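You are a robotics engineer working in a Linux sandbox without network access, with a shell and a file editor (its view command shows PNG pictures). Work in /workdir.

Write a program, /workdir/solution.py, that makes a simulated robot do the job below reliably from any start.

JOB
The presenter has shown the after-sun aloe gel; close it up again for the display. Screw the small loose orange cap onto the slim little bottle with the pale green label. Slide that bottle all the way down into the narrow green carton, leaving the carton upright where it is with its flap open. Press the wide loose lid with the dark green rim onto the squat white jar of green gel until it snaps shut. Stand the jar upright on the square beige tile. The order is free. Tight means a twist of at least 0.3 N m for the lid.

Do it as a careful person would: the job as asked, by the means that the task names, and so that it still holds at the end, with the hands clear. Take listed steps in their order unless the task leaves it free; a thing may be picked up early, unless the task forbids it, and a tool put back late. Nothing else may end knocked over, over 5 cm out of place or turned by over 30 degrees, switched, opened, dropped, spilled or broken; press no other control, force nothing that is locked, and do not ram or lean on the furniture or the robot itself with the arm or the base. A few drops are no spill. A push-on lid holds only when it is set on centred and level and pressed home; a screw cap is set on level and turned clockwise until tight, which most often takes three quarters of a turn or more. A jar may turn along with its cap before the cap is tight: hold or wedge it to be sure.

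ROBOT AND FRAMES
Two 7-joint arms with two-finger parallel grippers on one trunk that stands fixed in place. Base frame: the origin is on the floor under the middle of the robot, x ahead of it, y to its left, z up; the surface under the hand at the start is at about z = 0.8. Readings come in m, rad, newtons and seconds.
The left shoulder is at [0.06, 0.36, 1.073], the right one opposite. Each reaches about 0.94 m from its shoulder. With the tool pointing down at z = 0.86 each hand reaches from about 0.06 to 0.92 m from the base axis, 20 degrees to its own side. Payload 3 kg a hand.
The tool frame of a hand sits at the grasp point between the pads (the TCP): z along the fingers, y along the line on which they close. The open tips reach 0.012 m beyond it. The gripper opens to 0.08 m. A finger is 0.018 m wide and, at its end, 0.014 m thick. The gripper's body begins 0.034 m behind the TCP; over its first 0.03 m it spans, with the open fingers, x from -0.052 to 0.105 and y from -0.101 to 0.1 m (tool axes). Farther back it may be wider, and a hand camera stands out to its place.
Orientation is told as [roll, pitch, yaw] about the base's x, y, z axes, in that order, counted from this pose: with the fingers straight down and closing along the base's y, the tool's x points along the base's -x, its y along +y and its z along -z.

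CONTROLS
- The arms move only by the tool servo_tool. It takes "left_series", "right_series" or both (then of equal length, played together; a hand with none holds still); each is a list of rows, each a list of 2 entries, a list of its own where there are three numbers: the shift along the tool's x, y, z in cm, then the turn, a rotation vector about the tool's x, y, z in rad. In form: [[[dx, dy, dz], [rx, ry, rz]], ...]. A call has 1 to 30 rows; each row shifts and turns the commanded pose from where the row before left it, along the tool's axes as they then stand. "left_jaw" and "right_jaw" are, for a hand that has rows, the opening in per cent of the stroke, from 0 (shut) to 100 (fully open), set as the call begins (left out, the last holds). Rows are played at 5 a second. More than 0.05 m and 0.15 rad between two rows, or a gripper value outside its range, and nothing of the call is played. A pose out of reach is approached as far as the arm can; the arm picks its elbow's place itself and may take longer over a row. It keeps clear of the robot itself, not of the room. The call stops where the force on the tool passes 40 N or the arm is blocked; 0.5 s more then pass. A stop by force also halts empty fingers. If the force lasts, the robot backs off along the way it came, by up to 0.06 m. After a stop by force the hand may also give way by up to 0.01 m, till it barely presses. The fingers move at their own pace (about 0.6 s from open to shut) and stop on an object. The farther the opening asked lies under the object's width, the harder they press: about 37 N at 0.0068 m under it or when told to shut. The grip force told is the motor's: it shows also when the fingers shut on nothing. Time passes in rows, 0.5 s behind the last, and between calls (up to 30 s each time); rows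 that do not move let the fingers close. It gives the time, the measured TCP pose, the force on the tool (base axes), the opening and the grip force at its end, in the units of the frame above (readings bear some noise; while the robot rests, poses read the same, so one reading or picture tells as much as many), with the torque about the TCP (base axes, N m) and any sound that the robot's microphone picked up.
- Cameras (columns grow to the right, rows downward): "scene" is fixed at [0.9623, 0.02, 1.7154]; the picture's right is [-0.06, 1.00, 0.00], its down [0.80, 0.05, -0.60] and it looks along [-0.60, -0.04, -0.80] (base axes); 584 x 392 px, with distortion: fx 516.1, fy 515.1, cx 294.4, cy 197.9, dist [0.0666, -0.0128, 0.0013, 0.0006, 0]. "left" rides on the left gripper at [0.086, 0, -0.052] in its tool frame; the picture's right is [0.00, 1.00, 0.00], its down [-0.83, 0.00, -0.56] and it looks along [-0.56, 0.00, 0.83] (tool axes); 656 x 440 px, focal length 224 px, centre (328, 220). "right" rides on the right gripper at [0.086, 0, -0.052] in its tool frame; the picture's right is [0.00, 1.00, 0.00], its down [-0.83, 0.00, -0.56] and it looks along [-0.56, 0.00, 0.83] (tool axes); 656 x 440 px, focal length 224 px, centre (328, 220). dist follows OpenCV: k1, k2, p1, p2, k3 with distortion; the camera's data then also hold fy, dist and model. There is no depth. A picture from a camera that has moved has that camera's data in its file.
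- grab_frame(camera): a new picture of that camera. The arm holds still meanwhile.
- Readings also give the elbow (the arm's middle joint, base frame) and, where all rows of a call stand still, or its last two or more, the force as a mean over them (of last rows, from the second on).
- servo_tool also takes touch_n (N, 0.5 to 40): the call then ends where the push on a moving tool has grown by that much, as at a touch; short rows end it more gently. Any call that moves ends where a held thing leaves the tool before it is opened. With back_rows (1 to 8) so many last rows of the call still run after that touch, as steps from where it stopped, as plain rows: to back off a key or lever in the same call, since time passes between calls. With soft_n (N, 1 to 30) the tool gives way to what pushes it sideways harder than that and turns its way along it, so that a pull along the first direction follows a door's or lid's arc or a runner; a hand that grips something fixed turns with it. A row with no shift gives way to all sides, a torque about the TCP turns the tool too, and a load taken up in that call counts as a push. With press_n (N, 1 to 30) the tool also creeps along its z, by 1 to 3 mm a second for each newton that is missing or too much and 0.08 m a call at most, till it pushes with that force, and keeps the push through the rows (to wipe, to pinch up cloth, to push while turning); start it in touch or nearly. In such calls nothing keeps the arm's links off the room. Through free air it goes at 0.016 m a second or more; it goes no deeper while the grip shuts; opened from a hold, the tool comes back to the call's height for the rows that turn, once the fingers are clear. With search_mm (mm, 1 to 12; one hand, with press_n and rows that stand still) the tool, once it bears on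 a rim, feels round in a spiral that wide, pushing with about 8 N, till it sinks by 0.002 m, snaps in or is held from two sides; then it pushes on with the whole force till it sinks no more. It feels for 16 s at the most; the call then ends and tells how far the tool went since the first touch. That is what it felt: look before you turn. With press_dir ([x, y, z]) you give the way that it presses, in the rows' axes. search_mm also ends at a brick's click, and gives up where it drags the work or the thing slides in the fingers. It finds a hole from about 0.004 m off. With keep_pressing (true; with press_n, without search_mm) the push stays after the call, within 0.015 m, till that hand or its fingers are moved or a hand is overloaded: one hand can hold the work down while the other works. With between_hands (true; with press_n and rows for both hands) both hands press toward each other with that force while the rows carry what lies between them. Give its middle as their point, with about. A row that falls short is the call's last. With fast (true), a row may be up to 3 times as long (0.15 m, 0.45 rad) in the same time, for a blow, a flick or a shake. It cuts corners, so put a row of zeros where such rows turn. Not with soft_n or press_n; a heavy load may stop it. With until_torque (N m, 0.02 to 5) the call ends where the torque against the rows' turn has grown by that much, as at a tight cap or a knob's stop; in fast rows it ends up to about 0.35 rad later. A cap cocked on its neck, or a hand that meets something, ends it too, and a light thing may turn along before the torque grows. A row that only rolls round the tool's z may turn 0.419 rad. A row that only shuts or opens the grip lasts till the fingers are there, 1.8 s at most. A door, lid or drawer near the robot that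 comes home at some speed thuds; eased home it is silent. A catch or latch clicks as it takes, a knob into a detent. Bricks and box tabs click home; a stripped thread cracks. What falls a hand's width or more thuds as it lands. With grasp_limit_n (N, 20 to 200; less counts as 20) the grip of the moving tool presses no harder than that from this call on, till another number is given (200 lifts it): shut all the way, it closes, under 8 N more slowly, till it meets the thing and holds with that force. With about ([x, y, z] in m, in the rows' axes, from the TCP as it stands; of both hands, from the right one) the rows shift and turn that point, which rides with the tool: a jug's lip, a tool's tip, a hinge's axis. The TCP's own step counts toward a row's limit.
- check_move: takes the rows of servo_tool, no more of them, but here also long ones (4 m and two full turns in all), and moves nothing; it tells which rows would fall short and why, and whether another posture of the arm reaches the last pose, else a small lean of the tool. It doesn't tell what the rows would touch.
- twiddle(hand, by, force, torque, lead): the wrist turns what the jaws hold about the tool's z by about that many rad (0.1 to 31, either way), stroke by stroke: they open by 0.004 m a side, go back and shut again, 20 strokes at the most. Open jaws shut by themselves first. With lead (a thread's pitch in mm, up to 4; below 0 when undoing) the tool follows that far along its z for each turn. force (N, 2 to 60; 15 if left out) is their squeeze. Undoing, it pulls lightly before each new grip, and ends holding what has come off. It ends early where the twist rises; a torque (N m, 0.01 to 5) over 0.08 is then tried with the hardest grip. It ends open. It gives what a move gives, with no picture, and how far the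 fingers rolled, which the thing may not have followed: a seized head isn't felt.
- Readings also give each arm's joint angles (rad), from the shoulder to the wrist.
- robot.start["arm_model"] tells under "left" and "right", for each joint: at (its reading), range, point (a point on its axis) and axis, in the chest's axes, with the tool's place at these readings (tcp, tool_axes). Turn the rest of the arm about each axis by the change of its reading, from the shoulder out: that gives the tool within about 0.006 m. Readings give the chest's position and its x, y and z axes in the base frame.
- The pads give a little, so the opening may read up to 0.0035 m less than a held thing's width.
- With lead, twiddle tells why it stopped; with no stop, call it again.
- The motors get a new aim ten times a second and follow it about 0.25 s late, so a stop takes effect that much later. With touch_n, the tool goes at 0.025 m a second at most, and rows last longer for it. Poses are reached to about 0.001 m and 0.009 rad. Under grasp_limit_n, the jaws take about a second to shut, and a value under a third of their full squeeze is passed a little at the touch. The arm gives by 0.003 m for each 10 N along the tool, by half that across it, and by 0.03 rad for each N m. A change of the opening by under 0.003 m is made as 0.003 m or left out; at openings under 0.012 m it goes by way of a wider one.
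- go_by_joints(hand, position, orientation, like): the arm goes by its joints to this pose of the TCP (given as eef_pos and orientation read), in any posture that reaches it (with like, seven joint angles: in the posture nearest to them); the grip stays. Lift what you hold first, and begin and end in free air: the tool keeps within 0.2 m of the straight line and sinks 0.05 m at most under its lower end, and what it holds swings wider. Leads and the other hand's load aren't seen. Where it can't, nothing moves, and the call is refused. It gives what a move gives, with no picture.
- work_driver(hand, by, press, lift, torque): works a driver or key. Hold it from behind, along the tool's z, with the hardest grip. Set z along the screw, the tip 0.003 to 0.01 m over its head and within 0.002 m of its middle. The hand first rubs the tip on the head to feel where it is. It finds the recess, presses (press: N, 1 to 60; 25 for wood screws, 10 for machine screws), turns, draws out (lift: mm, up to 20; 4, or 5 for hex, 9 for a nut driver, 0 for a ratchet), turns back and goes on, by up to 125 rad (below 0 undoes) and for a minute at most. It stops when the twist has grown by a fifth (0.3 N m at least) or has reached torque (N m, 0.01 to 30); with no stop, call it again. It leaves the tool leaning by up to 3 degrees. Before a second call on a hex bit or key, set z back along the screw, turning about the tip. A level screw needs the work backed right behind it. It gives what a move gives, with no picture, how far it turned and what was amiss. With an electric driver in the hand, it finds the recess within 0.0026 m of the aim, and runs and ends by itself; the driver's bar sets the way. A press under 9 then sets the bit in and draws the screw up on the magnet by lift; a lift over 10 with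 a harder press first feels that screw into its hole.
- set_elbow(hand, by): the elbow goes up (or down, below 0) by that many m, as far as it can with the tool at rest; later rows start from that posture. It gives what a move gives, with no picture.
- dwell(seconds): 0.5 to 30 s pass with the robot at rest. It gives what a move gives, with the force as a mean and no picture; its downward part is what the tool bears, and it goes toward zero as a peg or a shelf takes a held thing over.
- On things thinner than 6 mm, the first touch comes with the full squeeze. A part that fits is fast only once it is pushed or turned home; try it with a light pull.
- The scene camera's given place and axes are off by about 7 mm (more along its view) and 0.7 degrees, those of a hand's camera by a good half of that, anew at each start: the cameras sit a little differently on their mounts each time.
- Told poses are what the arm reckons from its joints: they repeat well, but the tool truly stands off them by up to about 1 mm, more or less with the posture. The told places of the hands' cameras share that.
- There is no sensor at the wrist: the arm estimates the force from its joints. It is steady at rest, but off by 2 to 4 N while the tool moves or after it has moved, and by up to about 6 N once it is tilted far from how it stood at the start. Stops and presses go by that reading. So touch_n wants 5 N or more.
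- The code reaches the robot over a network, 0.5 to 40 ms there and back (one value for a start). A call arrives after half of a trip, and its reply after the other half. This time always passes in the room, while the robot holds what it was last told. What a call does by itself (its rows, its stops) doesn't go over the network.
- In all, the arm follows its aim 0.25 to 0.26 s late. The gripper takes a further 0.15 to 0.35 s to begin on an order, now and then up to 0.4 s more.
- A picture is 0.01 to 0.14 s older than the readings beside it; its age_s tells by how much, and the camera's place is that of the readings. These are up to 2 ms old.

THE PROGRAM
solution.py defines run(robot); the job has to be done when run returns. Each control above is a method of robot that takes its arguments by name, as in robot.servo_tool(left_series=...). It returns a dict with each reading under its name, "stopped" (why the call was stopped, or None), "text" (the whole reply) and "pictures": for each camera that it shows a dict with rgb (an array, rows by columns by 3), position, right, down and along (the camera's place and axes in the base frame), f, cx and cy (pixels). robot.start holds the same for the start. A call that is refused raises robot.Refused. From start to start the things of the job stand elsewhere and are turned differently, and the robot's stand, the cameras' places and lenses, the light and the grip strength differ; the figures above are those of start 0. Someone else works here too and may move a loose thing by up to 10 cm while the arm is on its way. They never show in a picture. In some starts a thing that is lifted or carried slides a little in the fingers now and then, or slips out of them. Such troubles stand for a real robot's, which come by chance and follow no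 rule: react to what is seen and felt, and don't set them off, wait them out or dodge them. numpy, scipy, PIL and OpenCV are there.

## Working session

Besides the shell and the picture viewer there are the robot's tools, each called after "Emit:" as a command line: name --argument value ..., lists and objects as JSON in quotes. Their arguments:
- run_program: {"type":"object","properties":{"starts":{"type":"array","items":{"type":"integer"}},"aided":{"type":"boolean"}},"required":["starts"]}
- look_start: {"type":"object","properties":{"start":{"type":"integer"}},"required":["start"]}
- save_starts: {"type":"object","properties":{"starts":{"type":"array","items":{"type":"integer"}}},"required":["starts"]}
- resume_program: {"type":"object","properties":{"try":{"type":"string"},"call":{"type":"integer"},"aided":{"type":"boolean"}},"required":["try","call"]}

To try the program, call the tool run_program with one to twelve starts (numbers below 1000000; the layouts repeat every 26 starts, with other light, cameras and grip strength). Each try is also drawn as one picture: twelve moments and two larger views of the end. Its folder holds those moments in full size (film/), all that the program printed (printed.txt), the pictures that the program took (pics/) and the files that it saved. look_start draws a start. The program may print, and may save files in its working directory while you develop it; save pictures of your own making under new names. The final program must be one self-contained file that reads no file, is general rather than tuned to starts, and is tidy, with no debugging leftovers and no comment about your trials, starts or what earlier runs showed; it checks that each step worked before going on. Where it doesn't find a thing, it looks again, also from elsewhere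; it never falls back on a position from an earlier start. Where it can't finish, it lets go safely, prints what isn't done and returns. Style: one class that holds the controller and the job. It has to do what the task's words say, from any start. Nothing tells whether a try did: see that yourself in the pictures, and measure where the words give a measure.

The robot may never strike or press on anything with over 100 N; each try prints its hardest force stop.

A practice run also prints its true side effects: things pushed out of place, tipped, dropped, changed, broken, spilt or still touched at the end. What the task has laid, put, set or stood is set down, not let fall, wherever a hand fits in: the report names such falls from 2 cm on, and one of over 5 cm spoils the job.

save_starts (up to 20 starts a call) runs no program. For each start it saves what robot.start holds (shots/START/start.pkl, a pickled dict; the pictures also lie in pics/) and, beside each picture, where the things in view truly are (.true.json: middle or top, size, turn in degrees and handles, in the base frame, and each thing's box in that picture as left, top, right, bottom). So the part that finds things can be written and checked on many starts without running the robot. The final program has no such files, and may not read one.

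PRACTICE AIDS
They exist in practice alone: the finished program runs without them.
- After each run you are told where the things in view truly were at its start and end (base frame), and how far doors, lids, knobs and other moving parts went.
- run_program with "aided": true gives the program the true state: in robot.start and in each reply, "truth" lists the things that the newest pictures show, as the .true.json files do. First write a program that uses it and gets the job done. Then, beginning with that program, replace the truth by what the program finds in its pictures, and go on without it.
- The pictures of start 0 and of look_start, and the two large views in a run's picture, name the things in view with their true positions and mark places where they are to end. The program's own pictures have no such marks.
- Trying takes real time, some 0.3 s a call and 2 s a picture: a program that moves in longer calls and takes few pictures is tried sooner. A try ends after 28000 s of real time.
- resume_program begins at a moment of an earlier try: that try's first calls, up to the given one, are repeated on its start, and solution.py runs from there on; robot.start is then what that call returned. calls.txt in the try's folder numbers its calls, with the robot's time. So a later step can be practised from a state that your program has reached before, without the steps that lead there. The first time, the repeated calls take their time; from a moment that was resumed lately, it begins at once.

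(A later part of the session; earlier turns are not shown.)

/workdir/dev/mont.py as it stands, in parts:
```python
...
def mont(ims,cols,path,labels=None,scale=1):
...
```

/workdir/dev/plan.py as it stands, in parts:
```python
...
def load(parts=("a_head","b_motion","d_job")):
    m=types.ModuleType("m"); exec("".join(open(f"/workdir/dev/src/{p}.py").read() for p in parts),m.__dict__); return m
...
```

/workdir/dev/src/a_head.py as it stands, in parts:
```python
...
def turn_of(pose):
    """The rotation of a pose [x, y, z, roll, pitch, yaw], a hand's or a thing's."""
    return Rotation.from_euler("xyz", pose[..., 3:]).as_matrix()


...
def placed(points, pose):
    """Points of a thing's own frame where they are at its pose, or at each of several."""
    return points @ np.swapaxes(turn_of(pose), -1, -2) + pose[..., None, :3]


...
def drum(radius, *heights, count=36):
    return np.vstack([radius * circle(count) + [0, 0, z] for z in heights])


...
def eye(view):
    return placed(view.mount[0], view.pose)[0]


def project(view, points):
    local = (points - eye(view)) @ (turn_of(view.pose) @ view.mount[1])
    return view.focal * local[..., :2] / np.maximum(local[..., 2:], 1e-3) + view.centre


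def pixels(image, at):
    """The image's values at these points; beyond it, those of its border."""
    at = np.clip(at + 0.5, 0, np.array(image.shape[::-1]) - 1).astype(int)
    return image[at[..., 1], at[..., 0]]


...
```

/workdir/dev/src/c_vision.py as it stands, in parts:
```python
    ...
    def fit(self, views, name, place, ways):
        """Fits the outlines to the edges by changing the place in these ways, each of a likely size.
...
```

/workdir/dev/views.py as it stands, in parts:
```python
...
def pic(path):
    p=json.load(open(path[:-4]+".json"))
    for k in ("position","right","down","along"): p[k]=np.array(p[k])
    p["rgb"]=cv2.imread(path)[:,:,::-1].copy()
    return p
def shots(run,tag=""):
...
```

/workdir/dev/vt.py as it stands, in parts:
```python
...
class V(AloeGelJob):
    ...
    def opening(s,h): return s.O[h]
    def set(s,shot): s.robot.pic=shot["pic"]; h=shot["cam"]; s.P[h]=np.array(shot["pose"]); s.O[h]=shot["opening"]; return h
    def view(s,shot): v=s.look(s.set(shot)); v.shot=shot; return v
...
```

```bash
cd /workdir/runs/014_start2001; grep -v "survey\|park\|# shot" out.txt | cut -c1-250 | sed 's/ F\[[^]]*\] Tz[^ ]*//' | head -90
```

```text
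  # found {'carton': (0.94, [-0.5, -0.7, 0.0], 0.0), 'bottle': (0.91, [-0.2, -0.6, 0.0], 0.0), 'shut jar': (0.81, [0.6, 1.1, -0.5], 0.0), 'cap': (0.93, [0.2, -0.7, 0.0], 1.6), 'tile': (0.75, [0.1, -1.8, 0.0], 0.0)} missing [] 1388
15 t159 pick/jaws l [0.331,0.561,1.1993][0.0,-0.002,-0.003] o0.044 g0.0 [0.06,-0.82,-0.48,2.37,-0.34,1.54,-0.27]   
16 t162 approach/travel l [0.5668,0.3434,0.949][0.004,0.803,0.197] o0.044 g0.0 [0.23,0.54,-0.3,1.65,0.23,1.78,0.05]   
  # saw cap True (0.95, [0.1, -1.2, 0.0]) []
18 t165 approach/travel l [0.4636,0.3218,0.8456][0.006,0.801,0.199] o0.044 g0.0 [0.32,0.45,-0.3,2.12,0.26,1.4,0.03]   
  # saw cap True (0.98, [-0.1, -0.9, 0.0]) []
20 t166 bring/pick l [0.447,0.3187,0.83][-0.003,0.798,0.192] o0.044 g0.0 [0.32,0.44,-0.29,2.18,0.28,1.34,0.02]   
21 t167 pick/touch l [0.4339,0.3158,0.8174][-0.003,0.798,0.194] o0.044 g0.1 [0.32,0.45,-0.28,2.22,0.28,1.3,0.02]   
22 t169 pick/jaws l [0.434,0.3157,0.8174][-0.003,0.796,0.193] o0.0227 g32.1 [0.32,0.44,-0.28,2.22,0.28,1.3,0.02]   cap[0.428,0.315,0.813]y-79t90
23 t170 bring/pick l [0.4511,0.32,0.8352][-0.003,0.798,0.194] o0.0227 g31.8 [0.31,0.44,-0.29,2.17,0.27,1.36,0.03]   cap[0.445,0.319,0.831]y-79t90
24 t171 bring/pick l [0.4761,0.3243,0.86][-0.002,0.796,0.194] o0.0227 g31.9 [0.3,0.44,-0.3,2.08,0.25,1.44,0.04]   cap[0.47,0.324,0.856]y-79t90
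  # held cap 0.85 [-0.0059 -0.     -0.0141  0.0013  0.773   0.    ] [0.0, -0.9, -1.7]
  # saw None False None []
26 t176 put/travel l [0.4403,0.3193,0.8486][0.0,-0.473,-0.89] o0.0227 g32.1 [0.33,0.02,-0.17,2.76,1.58,0.31,-2.24]   cap[0.442,0.318,0.841]y148t17
27 t178 put/touch l [0.4403,0.32,0.8184][0.0,-0.473,-0.89] o0.0227 g32.3 [0.32,0.14,-0.17,2.7,1.76,0.34,-2.43] TOUCH  cap[0.442,0.318,0.811]y148t17
28 t179 release/jaws l [0.4403,0.3199,0.8184][0.0,-0.473,-0.89] o0.0437 g0.0 [0.32,0.14,-0.17,2.7,1.76,0.34,-2.43]   cap[0.44,0.321,0.808]y148t0
29 t180 bring/put l [0.4257,0.3374,0.8625][0.0,-0.473,-0.89] o0.0437 g0.0 [0.3,-0.08,-0.19,2.83,1.45,0.32,-2.17]   
  # found {'carton': (0.92, [-0.2, -0.8, 0.0], 0.0), 'bottle': (0.9, [0.2, -0.9, 0.0], 0.0), 'shut jar': (0.8, [0.5, 0.9, -0.5], 0.0), 'cap': (0.92, [-0.4, -0.8, 0.0], 3.1), 'tile': (0.74, [0.7, -2.0, 0.0], 0.0)} missing [] 1346
45 t212 pick/jaws l [0.3303,0.5601,1.1988][-0.005,0.004,-0.003] o0.0437 g0.0 [-0.66,-0.7,0.01,2.39,0.01,1.46,-0.65]   
46 t214 approach/travel l [0.5712,0.3177,0.9451][0.0,0.806,-0.019] o0.0437 g0.1 [-0.33,0.61,0.49,1.6,-0.15,1.8,0.21]   
  # saw cap True (0.68, [-5.4, -1.5, 0.0]) []
48 t216 approach/travel l [0.4629,0.3141,0.8456][-0.005,0.801,-0.199] o0.0437 g0.2 [-0.35,0.49,0.5,2.1,-0.23,1.42,0.13]   
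  # saw cap True (1.01, [-0.5, -0.8, 0.0]) []
50 t217 bring/pick l [0.4525,0.3177,0.8305][-0.005,0.799,-0.197] o0.0437 g0.1 [-0.35,0.5,0.49,2.14,-0.24,1.38,0.13]   
51 t219 pick/touch l [0.4394,0.3201,0.8185][0.005,0.803,-0.19] o0.0437 g0.1 [-0.35,0.51,0.48,2.18,-0.25,1.34,0.14]   
52 t221 pick/jaws l [0.4396,0.3197,0.8176][0.005,0.805,-0.19] o0.0227 g32.1 [-0.35,0.51,0.48,2.18,-0.25,1.34,0.14]   
53 t222 bring/pick l [0.4574,0.3158,0.8355][0.005,0.805,-0.19] o0.0227 g31.5 [-0.34,0.5,0.48,2.12,-0.24,1.4,0.14]   cap[0.457,0.317,0.826]y148t0
54 t223 bring/pick l [0.4812,0.3124,0.8596][0.003,0.801,-0.19] o0.0227 g32.0 [-0.35,0.51,0.51,2.03,-0.24,1.48,0.14]   cap[0.481,0.313,0.85]y148t0
  # held cap 0.9 [ 7.0000e-04 -0.0000e+00 -1.5000e-03  0.0000e+00  2.3381e+00  0.0000e+00] [-0.4, -0.5, 0.0]
  # saw None False None []
56 t227 put/travel l [0.44,0.3198,0.8472][0.0,-0.468,-0.892] o0.0227 g32.4 [-0.65,0.03,0.81,2.76,1.56,0.28,-2.24]   cap[0.446,0.313,0.844]y77t73
57 t229 put/touch l [0.4399,0.32,0.8163][0.0,-0.466,-0.892] o0.0227 g31.9 [-0.7,0.22,0.85,2.68,1.74,0.16,-2.5] TOUCH  cap[0.446,0.314,0.814]y77t73
58 t230 release/jaws l [0.44,0.32,0.8163][0.0,-0.468,-0.892] o0.0437 g0.0 [-0.7,0.22,0.85,2.68,1.74,0.16,-2.5]   cap[0.445,0.318,0.812]y38t90
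59 t231 bring/put l [0.4249,0.3382,0.8604][-0.002,-0.468,-0.89] o0.0437 g0.1 [-0.75,-0.1,0.86,2.83,1.5,0.4,-2.19]   
  # found {'carton': (0.93, [0.3, -0.8, 0.0], 0.0), 'bottle': (0.88, [0.8, -1.0, 0.0], 0.0), 'shut jar': (0.87, [0.6, 0.5, -0.5], 0.0), 'cap': (0.82, [0.9, -1.1, 0.0], 1.6), 'tile': (0.78, [1.1, -2.0, 0.0], 0.0)} missing [] 1513
74 t263 pick/jaws l [0.3299,0.5608,1.1973][-0.002,0.002,0.002] o0.0437 g0.0 [-1.19,-0.78,0.39,2.38,0.27,1.5,-0.92]   
75 t266 approach/travel l [0.4424,0.3215,1.0015][-0.004,0.003,-0.897] o0.0437 g0.1 [-0.76,-0.6,0.86,2.65,0.54,0.98,-1.21]   
  # saw cap True (1.0, [0.3, -1.1, 0.0]) []
77 t268 approach/travel l [0.4419,0.3221,0.8534][-0.004,0.0,-0.906] o0.0437 g0.0 [-1.31,-0.03,1.43,2.78,0.09,0.37,-0.87]   
  # saw cap True (0.68, [1.0, -0.3, 0.0]) []
79 t272 approach/travel l [0.4474,0.3233,0.8537][-0.003,-0.002,1.313] o0.0437 g0.0 [-1.44,-0.41,1.69,2.7,0.85,0.55,0.81]   
  # saw cap True (0.57, [-1.4, 0.6, 0.0]) [('MOVED', 'cap', 0.57, [-1.4, 0.6, 0.0])]
81 t276 approach/travel l [0.4496,0.3156,0.854][0.0,0.003,-0.491] o0.0437 g0.0 [-1.6,-0.08,1.76,2.75,0.21,0.39,-0.52]   
  # saw cap True (0.83, [0.1, -0.8, 0.0]) []
83 t278 approach/travel l [0.4514,0.3188,0.8538][0.0,-0.002,0.323] o0.0437 g0.1 [-1.52,-0.21,1.73,2.73,0.52,0.43,0.06]   
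  # saw cap True (0.98, [0.6, -0.9, 0.0]) []
  # SETBACK RuntimeError: the cap does not stay where it was seen
  # found {'carton': (0.89, [-0.4, -0.8, 0.0], 0.0), 'bottle': (0.88, [0.1, -0.9, 0.0], 0.0), 'shut jar': (0.82, [0.8, 0.9, -0.5], 0.0), 'cap': (0.8, [0.5, -1.2, 0.0], 1.6), 'tile': (0.75, [0.8, -2.3, 0.0], 0.0)} missing [] 1357
99 t309 pick/jaws l [0.3305,0.5602,1.1986][-0.004,0.003,-0.001] o0.0437 g0.0 [-0.85,-0.71,0.15,2.38,0.1,1.47,-0.74]   
100 t312 approach/travel l [0.5364,0.2082,0.9484][-0.001,0.805,-0.883] o0.0437 g0.0 [-0.24,0.61,0.8,1.75,-0.6,1.81,-0.1]   
  # saw cap True (0.87, [0.4, -1.3, 0.0]) []
102 t314 approach/travel l [0.4678,0.2893,0.8455][0.007,0.796,-0.869] o0.0437 g0.1 [-0.41,0.55,0.77,2.15,-0.69,1.47,-0.05]   
  # saw cap True (0.98, [0.0, -1.3, 0.0]) []
104 t316 bring/pick l [0.457,0.3016,0.8309][-0.007,0.799,-0.871] o0.0437 g0.2 [-0.43,0.56,0.75,2.19,-0.7,1.43,-0.04]   
105 t318 pick/touch l [0.4496,0.3123,0.818][-0.007,0.799,-0.869] o0.0437 g0.0 [-0.44,0.56,0.74,2.22,-0.72,1.39,-0.03]   
106 t319 pick/jaws l [0.4498,0.3123,0.8182][0.009,0.801,-0.864] o0.0227 g31.7 [-0.43,0.56,0.73,2.23,-0.73,1.39,-0.02]   cap[0.446,0.318,0.812]y42t90
107 t320 bring/pick l [0.4614,0.2983,0.8354][0.009,0.801,-0.864] o0.0227 g32.1 [-0.41,0.55,0.75,2.18,-0.7,1.44,-0.04]   cap[0.457,0.304,0.83]y42t90
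108 t321 bring/pick l [0.4769,0.2792,0.8603][-0.002,0.803,-0.871] o0.0227 g32.1 [-0.4,0.55,0.79,2.11,-0.66,1.52,-0.06]   cap[0.473,0.285,0.854]y43t90
  # held cap 0.93 [-6.400e-03 -1.000e-04 -1.440e-02 -2.200e-03  8.012e-01  0.000e+00] [-0.5, -0.6, 0.6]
  # saw None False None []
110 t325 put/travel l [0.4398,0.3201,0.8492][-0.002,-0.503,-1.061] o0.0227 g31.9 [-1.58,0.47,1.48,2.9,0.33,0.01,-1.54]   cap[0.442,0.317,0.841]y-47t164
111 t327 put/touch l [0.4401,0.3202,0.819][-0.004,-0.503,-1.059] o0.0227 g32.0 [-1.36,0.54,1.24,2.88,0.31,-0.09,-1.59] TOUCH  cap[0.442,0.317,0.811]y-47t164
112 t328 release/jaws l [0.4401,0.3202,0.819][-0.004,-0.503,-1.059] o0.0438 g0.1 [-1.36,0.54,1.24,2.88,0.31,-0.09,-1.59]   cap[0.441,0.319,0.808]y-48t180
113 t330 bring/put l [0.4283,0.3419,0.8622][-0.002,-0.501,-1.06] o0.0438 g0.1 [-1.83,0.46,1.64,2.94,0.26,0.09,-1.54]   
  # found {'carton': (0.91, [0.1, -0.4, 0.0], 0.0), 'bottle': (0.88, [0.6, -0.5, 0.0], 0.0), 'shut jar': (0.84, [0.8, 1.2, -0.5], 0.0), 'cap': (0.85, [0.0, 0.4, 0.0], 3.1), 'tile': (0.77, [0.9, -1.8, 0.0], 0.0)} missing [] 1366
129 t362 pick/jaws l [0.3303,0.5602,1.1995][0.002,0.0,-0.003] o0.0438 g0.2 [-2.35,1.28,2.4,2.3,-0.76,1.92,0.23]   
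130 t366 approach/travel l [0.5244,0.2171,0.946][0.004,0.803,-0.888] o0.0438 g0.0 [-0.5,0.8,1.16,1.79,-0.78,1.92,0.05]   
  # saw cap True (0.94, [-0.7, -0.4, 0.0]) []
132 t368 approach/travel l [0.4579,0.296,0.8458][0.005,0.801,-0.887] o0.0438 g0.0 [-0.73,0.79,1.12,2.17,-0.9,1.66,0.11]   
  # saw cap False (0.46, [-0.7, -0.4, 0.0]) []
134 t370 approach/travel l [0.4414,0.3195,1.0003][0.0,-0.004,-0.899] o0.0438 g0.1 [-1.82,0.99,2.0,2.61,-0.93,1.26,-0.08]   
  # saw cap True (0.97, [-0.2, -1.3, 0.0]) []
136 t372 approach/travel l [0.4579,0.2961,0.8458][0.002,0.803,-0.892] o0.0438 g0.1 [-0.71,0.76,1.09,2.17,-0.88,1.63,0.09]   
137 t373 bring/pick l [0.4489,0.3075,0.8304][0.002,0.801,-0.895] o0.0438 g0.0 [-0.73,0.76,1.07,2.21,-0.91,1.59,0.1]   
138 t374 pick/touch l [0.4404,0.3172,0.8184][-0.014,0.794,-0.906] o0.0438 g0.1 [-0.76,0.78,1.06,2.24,-0.94,1.57,0.1]   
139 t376 pick/jaws l [0.4405,0.3171,0.818][-0.014,0.794,-0.906] o0.0226 g32.1 [-0.76,0.78,1.06,2.24,-0.94,1.57,0.1]   cap[0.44,0.319,0.809]y-48t178
140 t377 bring/pick l [0.4519,0.304,0.8357][-0.014,0.794,-0.906] o0.0226 g32.3 [-0.73,0.76,1.08,2.2,-0.9,1.6,0.09]   cap[0.451,0.306,0.827]y-48t178
141 t378 bring/pick l [0.4676,0.2839,0.8593][0.002,0.799,-0.894] o0.0226 g31.9 [-0.68,0.75,1.1,2.13,-0.86,1.66,0.08]   cap[0.467,0.286,0.851]y-48t178
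  # held cap 0.57 [ 2.4000e-03 -0.0000e+00 -2.5000e-03  1.0000e-04  2.4152e+00  0.0000e+00] [0.1, -1.6, -3.2]
  # saw None False None []
143 t381 put/travel l [0.4397,0.3191,0.8501][0.004,0.799,-0.885] o0.0226 g31.8 [-0.8,0.7,1.13,2.26,-0.88,1.59,0.07]   cap[0.439,0.321,0.841]y-48t178
144 t384 put/touch l [0.4401,0.3199,0.8171][0.004,0.799,-0.885] o0.0226 g31.9 [-0.75,0.77,1.05,2.24,-0.94,1.56,0.11] TOUCH  cap[0.44,0.322,0.808]y-48t178
145 t385 release/jaws l [0.4401,0.3199,0.8171][0.004,0.799,-0.885] o0.0435 g0.1 [-0.75,0.77,1.05,2.24,-0.94,1.56,0.11]   cap[0.44,0.322,0.808]y-47t180
146 t386 bring/put l [0.4633,0.292,0.8525][0.002,0.797,-0.885] o0.0435 g0.0 [-0.7,0.74,1.09,2.15,-0.86,1.64,0.08]   
  # found {'carton': (0.93, [-0.4, -0.8, 0.0], 0.0), 'bottle': (0.88, [0.0, -0.8, 0.0], 0.0), 'shut jar': (0.83, [0.8, 0.4, -0.5], 0.0), 'cap': (0.83, [-0.2, -0.2, 0.0], 3.1), 'tile': (0.74, [0.4, -2.4, 0.0], 0.0)} missing [] 1317
163 t420 pick/jaws l [0.3293,0.5604,1.1986][-0.004,0.0,0.001] o0.0435 g0.0 [-2.26,1.36,2.4,2.29,-0.8,1.99,0.3]   
164 t423 approach/travel l [0.5234,0.2195,0.946][0.007,0.805,-0.876] o0.0435 g0.0 [-0.56,0.9,1.25,1.78,-0.84,1.99,0.11]   
  # saw cap True (0.93, [-0.4, -0.7, 0.0]) []
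166 t425 approach/travel l [0.4581,0.2982,0.8458][0.003,0.796,-0.888] o0.0435 g0.0 [-0.81,0.92,1.22,2.16,-0.99,1.75,0.16]   
  # saw cap False (0.4, [-0.4, -0.7, 0.0]) []
```

```bash
cd /workdir/dev; cat > t6.py <<'E'
from vt import *
import json
r="/workdir/runs/014_start2001"
files=sorted(glob.glob(r+"/pics/*.png")); S=json.load(open(r+"/shots.json")); print(len(files),len(S),[f[-14:] for f in files[:5]])
files=files[len(files)-len(S):]
ims=[];lab=[]; j=V()
for k,(s,f) in enumerate(zip(S,files)):
    s["pic"]=pic(f); v=j.view(s); t=s["truth"]["cap"]
    if s["tag"]=="survey" and k>12: continue
    u=project(v,np.array(t["centre"])); d=np.linalg.norm(eye(v)-t["centre"]); R=int(0.028*224/d)+2
    c=cv2.getRectSubPix(s["pic"]["rgb"],(2*R,2*R),tuple(map(float,u)))
    ims.append(cv2.resize(c,(150,150),interpolation=cv2.INTER_CUBIC)); lab.append(f"{k} t{t['tilt']} y{t['yaw']:.0f}")
mont(ims,8,"v/a.png",labels=lab)
E
python t6.py; grep -n -B3 "slipped" ../runs/014_start2001/out.txt | cut -c1-330
```

```text
54 54 ['s/104_left.png', 's/106_left.png', '/111_right.png', '/113_right.png', 's/120_left.png']
205-173 t434 pick/jaws l [0.4397,0.3203,0.8182][-0.003,0.799,-0.892] F[1.0,-0.6,2.7] Tz0.15 o0.0226 g31.8 [-0.84,0.9,1.15,2.23,-1.02,1.67,0.16]   
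206-174 t435 bring/pick l [0.4511,0.3068,0.8356][-0.003,0.801,-0.892] F[1.7,0.2,1.2] Tz0.01 o0.0126 g0.0 [-0.82,0.9,1.18,2.19,-0.99,1.71,0.16]   cap[0.45,0.31,0.808]y-49t180
207-175 t436 bring/pick l [0.4511,0.3056,0.8367][-0.004,0.799,-0.892] F[1.0,-0.7,1.5] Tz-0.13 o0.0 g25.6 [-0.82,0.9,1.18,2.18,-0.99,1.71,0.16] stopped in row 1 (left hand): the held thing left the tool; the commanded pose is now the measured one  
208:  # SETBACK RuntimeError: the cap slipped out of the left hand
```

View /workdir/dev/v/a.png

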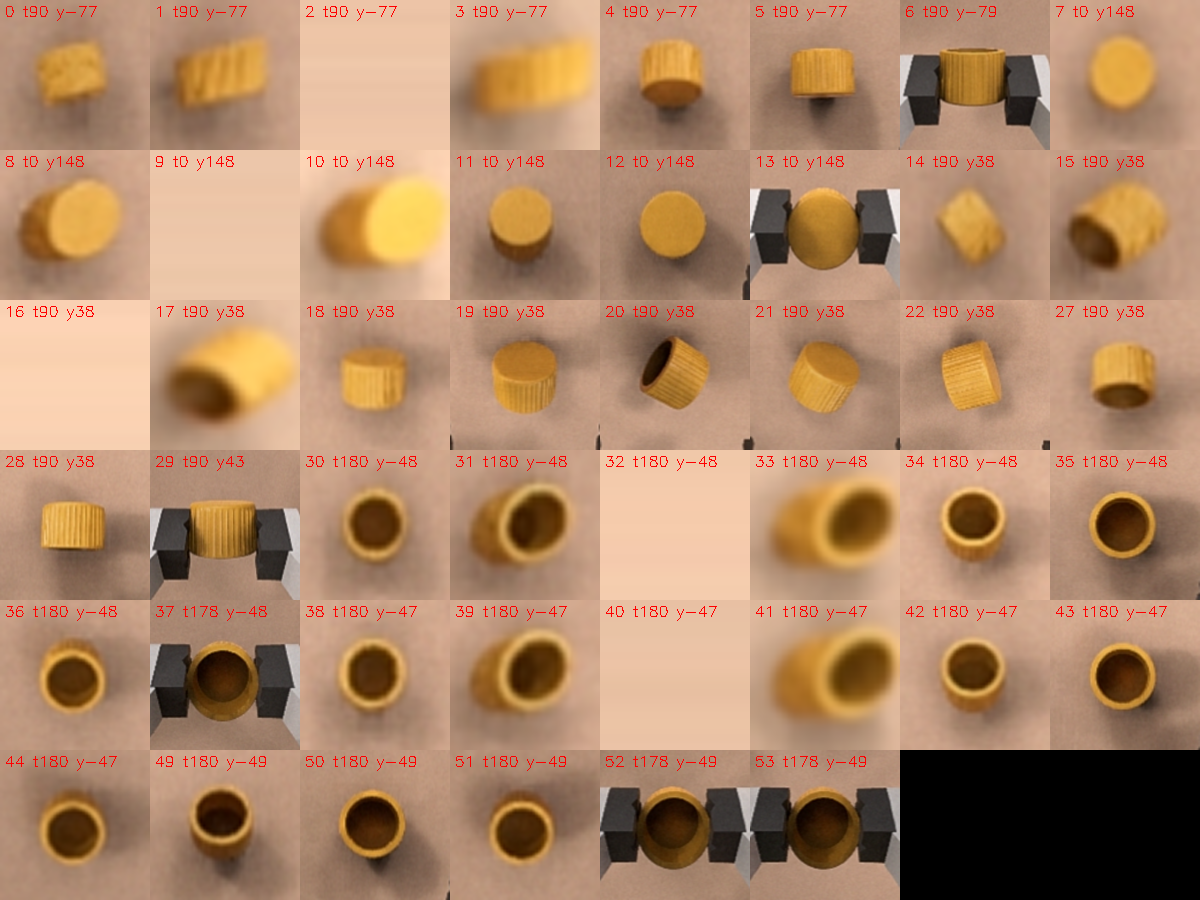

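```bash
cd /workdir/dev; cat > t7.py <<'E'
from vt import *
import json
def tone(rgb):
    rgb=np.float32(rgb); red,green,blue=cv2.split(np.log(cv2.GaussianBlur(rgb,(0,0),0.8)+12))
    t=np.dstack([red-green,blue-green,green]); some=t[:280:4,::4].reshape(-1,3)
    cloth=some[np.all((some>[0.05,-0.35,4.4])&(some<[0.35,0,6]),axis=1)]
    return t-np.median(cloth,axis=0)
def capplace(t):
    # lying: axis (foot->top) found from the pictures: yaw-90 deg
    p=np.array([0,0,0,0,np.radians(t["tilt"]),np.radians(t["yaw"]-90)])
    p[:3]=np.array(t["centre"])-turn_of(p)[:,2]*0.008; return p
if __name__=="__main__":
  r="/workdir/runs/014_start2001"; j=V()
  for k,s in enumerate(shots(r)):
    v=j.view(s); t=s["truth"]["cap"]; p=capplace(t); T=tone(s["pic"]["rgb"]); out=[]
    for z,up in ((0,-1),(0.016,1)):
        c=placed(np.array([0,0,z]),p)[0]; ray=eye(v)-c; cs=up*turn_of(p)[:,2]@ray/np.linalg.norm(ray)
        at=project(v,placed(drum(0.003,z,count=8),p))
        if cs>0.2 and pixels(v.free,at).all(): out.append((z,round(cs,2),np.round(np.median([[pixels(T[...,i],at)] for i in range(3)],axis=2).ravel().astype(float),2).tolist()))
    if out: print(k,t["tilt"],*out)
E
python t7.py | sed 's/np.float64//g'
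```

```text
4 90 (0, (0.44), [0.29, -0.69, -0.7])
7 0 (0.016, (0.99), [0.08, -0.69, 0.09])
8 0 (0.016, (0.83), [0.06, -0.56, 0.11])
10 0 (0.016, (0.72), [-0.01, -0.6, 0.12])
11 0 (0.016, (0.9), [0.1, -0.61, 0.02])
12 0 (0.016, (1.0), [0.12, -0.74, -0.04])
13 0 (0.016, (0.98), [0.13, -0.73, -0.23])
15 90 (0.016, (0.48), [0.27, -0.72, -0.87])
17 90 (0.016, (0.57), [0.26, -0.65, -0.91])
18 90 (0, (0.31), [0.15, -0.53, -0.25])
19 90 (0, (0.66), [0.19, -0.74, -0.29])
20 90 (0.016, (0.33), [0.24, -0.52, -1.73])
21 90 (0, (0.54), [0.18, -0.73, -0.24])
24 90 (0.016, (0.48), [0.29, -0.9, -0.91])
26 90 (0.016, (0.57), [0.26, -0.67, -0.94])
27 90 (0.016, (0.45), [0.23, -0.83, -0.93])
30 180 (0, (0.99), [0.31, -0.75, -1.01])
31 180 (0, (0.83), [0.3, -1.01, -1.0])
33 180 (0, (0.72), [0.27, -1.14, -1.01])
34 180 (0, (0.9), [0.29, -0.97, -1.08])
35 180 (0, (1.0), [0.39, -0.89, -1.33])
36 180 (0, (0.94), [0.29, -0.91, -1.07])
37 178 (0, (0.98), [0.33, -0.84, -1.22])
38 180 (0, (0.99), [0.29, -0.79, -1.1])
39 180 (0, (0.82), [0.28, -1.03, -1.0])
41 180 (0, (0.72), [0.24, -1.06, -0.98])
42 180 (0, (0.89), [0.27, -0.94, -1.06])
43 180 (0, (1.0), [0.43, -0.88, -1.41])
44 180 (0, (0.94), [0.31, -0.89, -1.15])
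45 180 (0, (0.99), [0.28, -0.74, -1.01])
46 180 (0, (0.84), [0.27, -0.97, -0.94])
48 180 (0, (0.73), [0.25, -1.01, -1.01])
49 180 (0, (0.9), [0.44, -0.54, -1.8])
50 180 (0, (1.0), [0.4, -0.78, -1.43])
51 180 (0, (0.94), [0.3, -0.82, -1.19])
52 178 (0, (0.97), [0.28, -0.81, -1.25])
53 178 (0, (0.97), [0.29, -0.84, -1.27])
```

```bash
cd /workdir/dev; cat > t8.py <<'E'
from t7 import *
for r in RUNS+sorted(glob.glob("/workdir/runs/013*")):
    j=V(); out=[]
    for k,s in enumerate(shots(r)):
        v=j.view(s); t=s["truth"].get("cap")
        if not t or t["tilt"]>10: continue
        c=np.array(t["centre"])+[0,0,.008]; at=project(v,c+drum(0.003,0,count=8))
        T=tone(s["pic"]["rgb"]); m=np.median([[pixels(T[...,i],at)] for i in range(3)],axis=2).ravel()
        if pixels(v.free,at).all() and m[1]<-0.3: out.append((round(float(m[2]),2),s["tag"][:6],round(float(c[2]),2)))
    print(r[-4:],sorted(out)[:3])
E
python t8.py
```

```text
art0 [(-0.47, 'held c', 1.07), (-0.45, 'held c', 1.07), (-0.4, 'look', 1.07)]Traceback (most recent call last):
  File "/workdir/dev/t8.py", line 5, in <module>
    v=j.view(s); t=s["truth"].get("cap")
  File "/workdir/dev/vt.py", line 14, in view
    def view(s,shot): v=s.look(s.set(shot)); v.shot=shot; return v
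                        ~~~~~~^^^^^^^^^^^^^
  File "/workdir/dev/vmod.py", line 440, in look
    return masked(view, [placed(block(box[:3], box[3:]) @ DOWN, view.pose) for box in finger_boxes(self.opening(hand))])
                                                                                      ~~~~~~~~~~~~^^^^^^^^^^^^^^^^^^^^
  File "/workdir/dev/vmod.py", line 106, in finger_boxes
    return [[-0.0105, min(s * gap / 2, s * (gap / 2 + thick)), back, 0.0105, max(s * gap / 2, s * (gap / 2 + thick)), front]
                          ~~^~~~~
TypeError: unsupported operand type(s) for *: 'int' and 'NoneType'
```

```bash
cd /workdir/dev; sed -i 's/s.O\[h\]=shot\["opening"\]/s.O[h]=shot["opening"] or 0.08/' vt.py; python t8.py
```

```text
art0 [(-0.47, 'held c', 1.07), (-0.45, 'held c', 1.07), (-0.4, 'look', 1.07)]Traceback (most recent call last):
  File "/workdir/dev/t8.py", line 5, in <module>
    v=j.view(s); t=s["truth"].get("cap")
  File "/workdir/dev/vt.py", line 14, in view
    def view(s,shot): v=s.look(s.set(shot)); v.shot=shot; return v
                        ~~~~~~^^^^^^^^^^^^^
  File "/workdir/dev/vmod.py", line 440, in look
    return masked(view, [placed(block(box[:3], box[3:]) @ DOWN, view.pose) for box in finger_boxes(self.opening(hand))])
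                         ~~~~~~^^^^^^^^^^^^^^^^^^^^^^^^^^^^^^^^^^^^^^^^^^^
  File "/workdir/dev/vmod.py", line 68, in placed
    return points @ np.swapaxes(turn_of(pose), -1, -2) + pose[..., None, :3]
                                ~~~~~~~^^^^^^
  File "/workdir/dev/vmod.py", line 58, in turn_of
    return Rotation.from_euler("xyz", pose[..., 3:]).as_matrix()
                                      ~~~~^^^^^^^^^
IndexError: too many indices for array: array is 0-dimensional, but 1 were indexed
```

```bash
cd /workdir/dev; sed -i 's/        v=j.view(s); t=s\["truth"\].get("cap")/        if s["pose"] is None or s["cam"]=="scene": continue\n        v=j.view(s); t=s["truth"].get("cap")/' t8.py; python t8.py
```

```text
art0 [(-0.47, 'held c', 1.07), (-0.45, 'held c', 1.07), (-0.4, 'look', 1.07)]
art1 [(-1.27, 'look', 1.01), (-0.67, 'held c', 1.08), (-0.67, 'pin ca', 1.08)]
rt10 [(-0.9, 'look', 1.01), (-0.57, 'held c', 1.01), (-0.55, 'held c', 1.01)]
rt11 [(-0.7, 'look', 1.01), (-0.61, 'fail', 0.95), (-0.48, 'pin bo', 0.97)]
art2 [(-0.53, 'pin bo', 0.97), (-0.41, 'held c', 1.08), (-0.41, 'pin ca', 1.08)]
art4 [(-0.7, 'held c', 1.08), (-0.7, 'pin ca', 1.08), (-0.66, 'look', 1.07)]
art8 [(-1.18, 'held c', 1.08), (-1.1, 'look', 1.07), (-1.05, 'pin ca', 1.08)]
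art9 [(-0.6, 'held c', 1.01), (-0.59, 'held c', 1.01), (-0.37, 'look', 1.07)]
1052 [(-0.7, 'held c', 1.08), (-0.7, 'pin ca', 1.08), (-0.68, 'look', 1.07)]
1053 [(-0.84, 'held c', 1.09), (-0.84, 'pin ca', 1.09), (-0.81, 'look', 1.07)]
1054 [(-0.64, 'held c', 1.08), (-0.64, 'look', 1.07), (-0.64, 'pin ca', 1.08)]
1055 [(-0.7, 'held c', 1.04), (-0.69, 'held c', 1.04), (-0.6, 'held c', 1.09)]
1056 [(-0.41, 'held c', 1.07), (-0.41, 'look', 1.07), (-0.4, 'held c', 0.97)]
1057 [(-0.52, 'look', 1.04), (-0.47, 'held c', 1.04), (-0.45, 'held c', 1.04)]
1058 [(-0.03, 'survey', 0.82), (0.01, 'survey', 0.82), (0.04, 'survey', 0.82)]
1059 [(-0.52, 'look', 1.01), (-0.47, 'look', 1.07), (-0.45, 'pin ca', 1.08)]
1060 [(-1.29, 'look', 1.04), (-0.48, 'held c', 1.04), (-0.48, 'held c', 1.04)]
1061 [(-0.63, 'look', 1.07), (-0.56, 'pin ca', 1.08), (-0.55, 'held c', 1.08)]
2001 [(-0.48, 'observ', 0.88), (-0.45, 'observ', 1.07), (-0.43, 'observ', 0.97)]
```

```bash
cd /workdir/dev; cat > t9.py <<'E'
from t7 import *
def contrast(v,p,img):
    out=[]
    for z,up in ((0,-1),(0.016,1)):
        c=placed(np.array([0,0,z]),p)[0]; ray=eye(v)-c; cs=up*turn_of(p)[:,2]@ray/np.linalg.norm(ray)
        a,b=(project(v,placed(drum(r,z,count=12),p)) for r in (0.003,0.0102))
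        if cs>0.2 and pixels(v.free,a).all(): out.append((round(float(cs),2),[round(float(np.log(max(np.median(pixels(i,b)),1)/max(np.median(pixels(i,a)),1))),2) for i in img]))
    return out
r="/workdir/runs/014_start2001"; j=V()
for k,s in enumerate(shots(r)):
    v=j.view(s); t=s["truth"]["cap"]; p=capplace(t)
    p=j.fit([v],"cap",p,np.diag([.002,.002,0,0,0,.05])[[0,1,5]])[0] if pixels(v.free,project(v,p[:3])) else p
    o=contrast(v,p,[v.shade["light"],v.shade["orange"]])
    if o: print(k,t["tilt"],*o,end=" | ")
print()
for r in RUNS:
    j=V(); out=[]
    for s in shots(r):
        if s["pose"] is None or s["cam"]=="scene": continue
        v=j.view(s); t=s["truth"].get("cap")
        if t and t["centre"][2]<0.815 and pixels(v.free,project(v,np.array(t["centre"]))):
            p=j.fit([v],"cap",capplace(t),np.diag([.002,.002,0,0,0,.05])[[0,1]])[0]
            out+=[c for _,c in contrast(v,p,[v.shade["light"],v.shade["orange"]])]
    print(r[-4:],np.max(out,0),end=" ")
E
python t9.py
```

```text
4 90 (0.44, [0.0, -0.23]) | 7 0 (0.99, [-0.02, -0.19]) | 8 0 (0.83, [0.01, -0.16]) | 10 0 (0.72, [0.01, -0.17]) | 11 0 (0.89, [-0.0, -0.09]) | 12 0 (1.0, [0.01, -0.03]) | 13 0 (0.98, [-0.19, -0.19]) | 15 90 (0.47, [0.37, 0.15]) | 17 90 (0.57, [0.48, 0.15]) | 18 90 (0.31, [0.03, -0.11]) | 19 90 (0.66, [0.02, 0.01]) | 20 90 (0.32, [1.11, 0.68]) | 21 90 (0.55, [-0.01, -0.02]) | 24 90 (0.47, [0.32, 0.09]) | 26 90 (0.57, [0.5, 0.13]) | 27 90 (0.44, [0.32, 0.06]) | 30 180 (0.99, [0.88, 0.35]) | 31 180 (0.83, [0.97, 0.25]) | 33 180 (0.72, [0.79, 0.19]) | 34 180 (0.9, [1.12, 0.44]) | 35 180 (1.0, [1.23, 0.75]) | 36 180 (0.94, [1.0, 0.47]) | 37 178 (0.98, [0.66, 0.37]) | 38 180 (0.99, [1.06, 0.48]) | 39 180 (0.82, [1.06, 0.32]) | 41 180 (0.72, [0.83, 0.19]) | 42 180 (0.89, [1.1,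 0.4]) | 43 180 (1.0, [1.23, 0.71]) | 44 180 (0.94, [1.12, 0.5]) | 45 180 (0.99, [0.97, 0.4]) | 46 180 (0.84, [0.9, 0.26]) | 48 180 (0.73, [0.85, 0.19]) | 49 180 (0.89, [1.79, 0.91]) | 50 180 (1.0, [1.27, 0.86]) | 51 180 (0.94, [1.15, 0.56]) | 52 178 (0.97, [0.64, 0.43]) | 53 178 (0.97, [0.67, 0.39]) | 
art0 [ 0.02 -0.08] art1 [-0.    0.04] rt10 [0.01 0.19] rt11 [ 0.01 -0.06] art2 [ 0.01 -0.04] art4 [ 0.02 -0.06] art8 [-0.   -0.08] art9 [ 0.01 -0.08] 1052 [-0.01  0.03] 1053 [0.01 0.07] 1054 [0.1  0.01] 1055 [ 0.01 -0.04] 1056 [ 0.01 -0.12] 1057 [-0.   -0.06] 1058 [0.08 0.78] 1059 [ 0.   -0.09] 1060 [0.01 0.17] 1061 [ 0.01 -0.05] 
```

```bash
cd /workdir/runs; grep -h "twist" 013_start2001/out.txt 011*/out.txt | cut -c1-260; for r in 009* 010* 011* 013*; do echo -n "$(grep -o ' g[0-9.]*' $r/out.txt | tr -d ' g' | sort -n | tail -1) "; done
```

```text
80 t137 twist/screw l [0.5501,0.2,1.068][0.0,0.01,0.634] F[-0.1,-1.4,-0.8] Tz0.03 o0.0227 g31.5 stopped in row 3 (left hand): the torque grew by the amount asked; the commanded pose is now the measured one  cap[0.55,0.201,1.063]y-63t0
81 t138 twist/screw l [0.5502,0.2003,1.0679][-0.002,0.009,0.489] F[0.5,-0.3,0.0] Tz0.58 o0.0227 g32.2   bottle[0.551,0.201,1.006]y-58t0 cap[0.551,0.201,1.062]y-71t0
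82 t139 twist/screw l [0.5503,0.2002,1.0678][0.003,0.01,0.325] F[0.0,-0.2,-1.2] Tz0.45 o0.0227 g32.4   bottle[0.55,0.201,1.006]y-58t0 cap[0.55,0.201,1.062]y-80t0
83 t140 twist/screw l [0.5506,0.2005,1.068][0.0,0.012,0.161] F[2.5,0.4,-1.1] Tz0.34 o0.023 g31.8   cap[0.549,0.201,1.063]y-79t0
84 t141 twist/screw l [0.5499,0.2001,1.0682][0.002,0.012,0.0] F[-0.4,-1.3,-2.1] Tz0.26 o0.0227 g31.9   cap[0.55,0.201,1.063]y-79t0
85 t142 twist/screw l [0.5496,0.2001,1.0681][0.0,0.012,-0.159] F[-2.5,-0.6,-2.7] Tz0.34 o0.0227 g32.1   bottle[0.551,0.2,1.006]y-59t0 cap[0.551,0.201,1.063]y-80t0
86 t142 twist/screw l [0.5498,0.2,1.0679][0.001,0.014,-0.138] F[-2.2,-0.4,-0.9] Tz0.12 o0.0227 g32.1   bottle[0.551,0.2,1.006]y-58t0 cap[0.551,0.201,1.063]y-79t0
74 t113 twist/screw l [0.4509,0.2005,1.1284][-0.004,0.002,0.527] F[1.2,2.3,0.0] Tz-0.34 o0.0227 g30.2 stopped in row 4 (left hand): the torque grew by the amount asked; the commanded pose is now the measured one  bottle[0.451,0.2,1.066]y166t1 cap[0.451,0.201,1
75 t114 twist/screw l [0.4509,0.2002,1.1282][-0.004,0.0,0.393] F[2.3,1.8,-0.4] Tz0.28 o0.023 g29.6   bottle[0.451,0.2,1.066]y164t1 cap[0.45,0.2,1.123]y-26t1
76 t115 twist/screw l [0.4507,0.1996,1.1282][-0.003,0.0,0.225] F[0.6,1.4,-0.9] Tz0.61 o0.023 g30.3   bottle[0.451,0.2,1.066]y164t0 cap[0.451,0.2,1.123]y-26t0
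77 t116 twist/screw l [0.4505,0.1997,1.1283][-0.004,0.0,0.057] F[0.0,1.2,-0.7] Tz0.28 o0.023 g29.8   
78 t117 twist/screw l [0.4504,0.2,1.1283][-0.002,0.002,-0.101] F[0.1,1.0,-0.7] Tz0.67 o0.0227 g29.9   bottle[0.451,0.2,1.066]y163t0 cap[0.451,0.2,1.123]y-30t0
79 t118 twist/screw l [0.4504,0.2001,1.1283][-0.001,0.002,-0.258] F[0.7,2.1,-1.5] Tz0.39 o0.023 g30.0   cap[0.451,0.2,1.123]y-35t0
80 t119 twist/screw l [0.4502,0.2001,1.1283][-0.001,0.003,-0.241] F[-0.2,1.7,-1.3] Tz0.25 o0.0227 g30.4   cap[0.451,0.2,1.123]y-34t0
63 t97 twist/screw l [0.6008,0.1,1.0378][0.005,0.012,0.459] F[-0.3,-0.5,-0.4] Tz-0.13 o0.0227 g42.5 stopped in row 4 (left hand): the torque grew by the amount asked; the commanded pose is now the measured one  bottle[0.6,0.099,0.975]y132t1 cap[0.601,0.1,1.032
64 t98 twist/screw l [0.601,0.1002,1.0377][0.002,0.011,0.318] F[0.0,0.8,-1.6] Tz0.69 o0.0227 g43.0   bottle[0.6,0.099,0.975]y131t1 cap[0.601,0.1,1.032]y-46t1
65 t99 twist/screw l [0.6015,0.1004,1.0377][0.003,0.016,0.153] F[1.3,-0.1,0.0] Tz0.55 o0.0227 g42.6   bottle[0.6,0.1,0.975]y131t1 cap[0.6,0.1,1.032]y-50t1
66 t100 twist/screw l [0.6004,0.0998,1.0377][0.005,0.014,0.0] F[-1.2,2.0,-1.5] Tz0.71 o0.0227 g43.2   bottle[0.6,0.099,0.975]y131t1 cap[0.601,0.1,1.032]y-50t1
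67 t101 twist/screw l [0.6009,0.1,1.0378][0.003,0.012,-0.164] F[0.0,-0.8,-1.4] Tz0.62 o0.023 g42.9   bottle[0.6,0.1,0.975]y131t1 cap[0.6,0.1,1.032]y-50t0
68 t102 twist/screw l [0.6005,0.0999,1.0378][0.003,0.01,-0.326] F[0.3,-0.2,-2.4] Tz0.45 o0.0227 g43.1   bottle[0.6,0.099,0.976]y131t1 cap[0.601,0.1,1.032]y-50t1
69 t102 twist/screw l [0.6003,0.1,1.038][0.003,0.009,-0.305] F[-1.0,0.8,-1.8] Tz0.04 o0.0227 g42.9   bottle[0.6,0.099,0.976]y132t1 cap[0.6,0.1,1.032]y-48t1
37.5 38.6 30.7 35.7 33.4 29.7 35.7 34.6 31.5 39.7 30.3 42.7 28.5 33.7 0.1 30.7 41.5 34.6 30.6 43.5 32.5 
```

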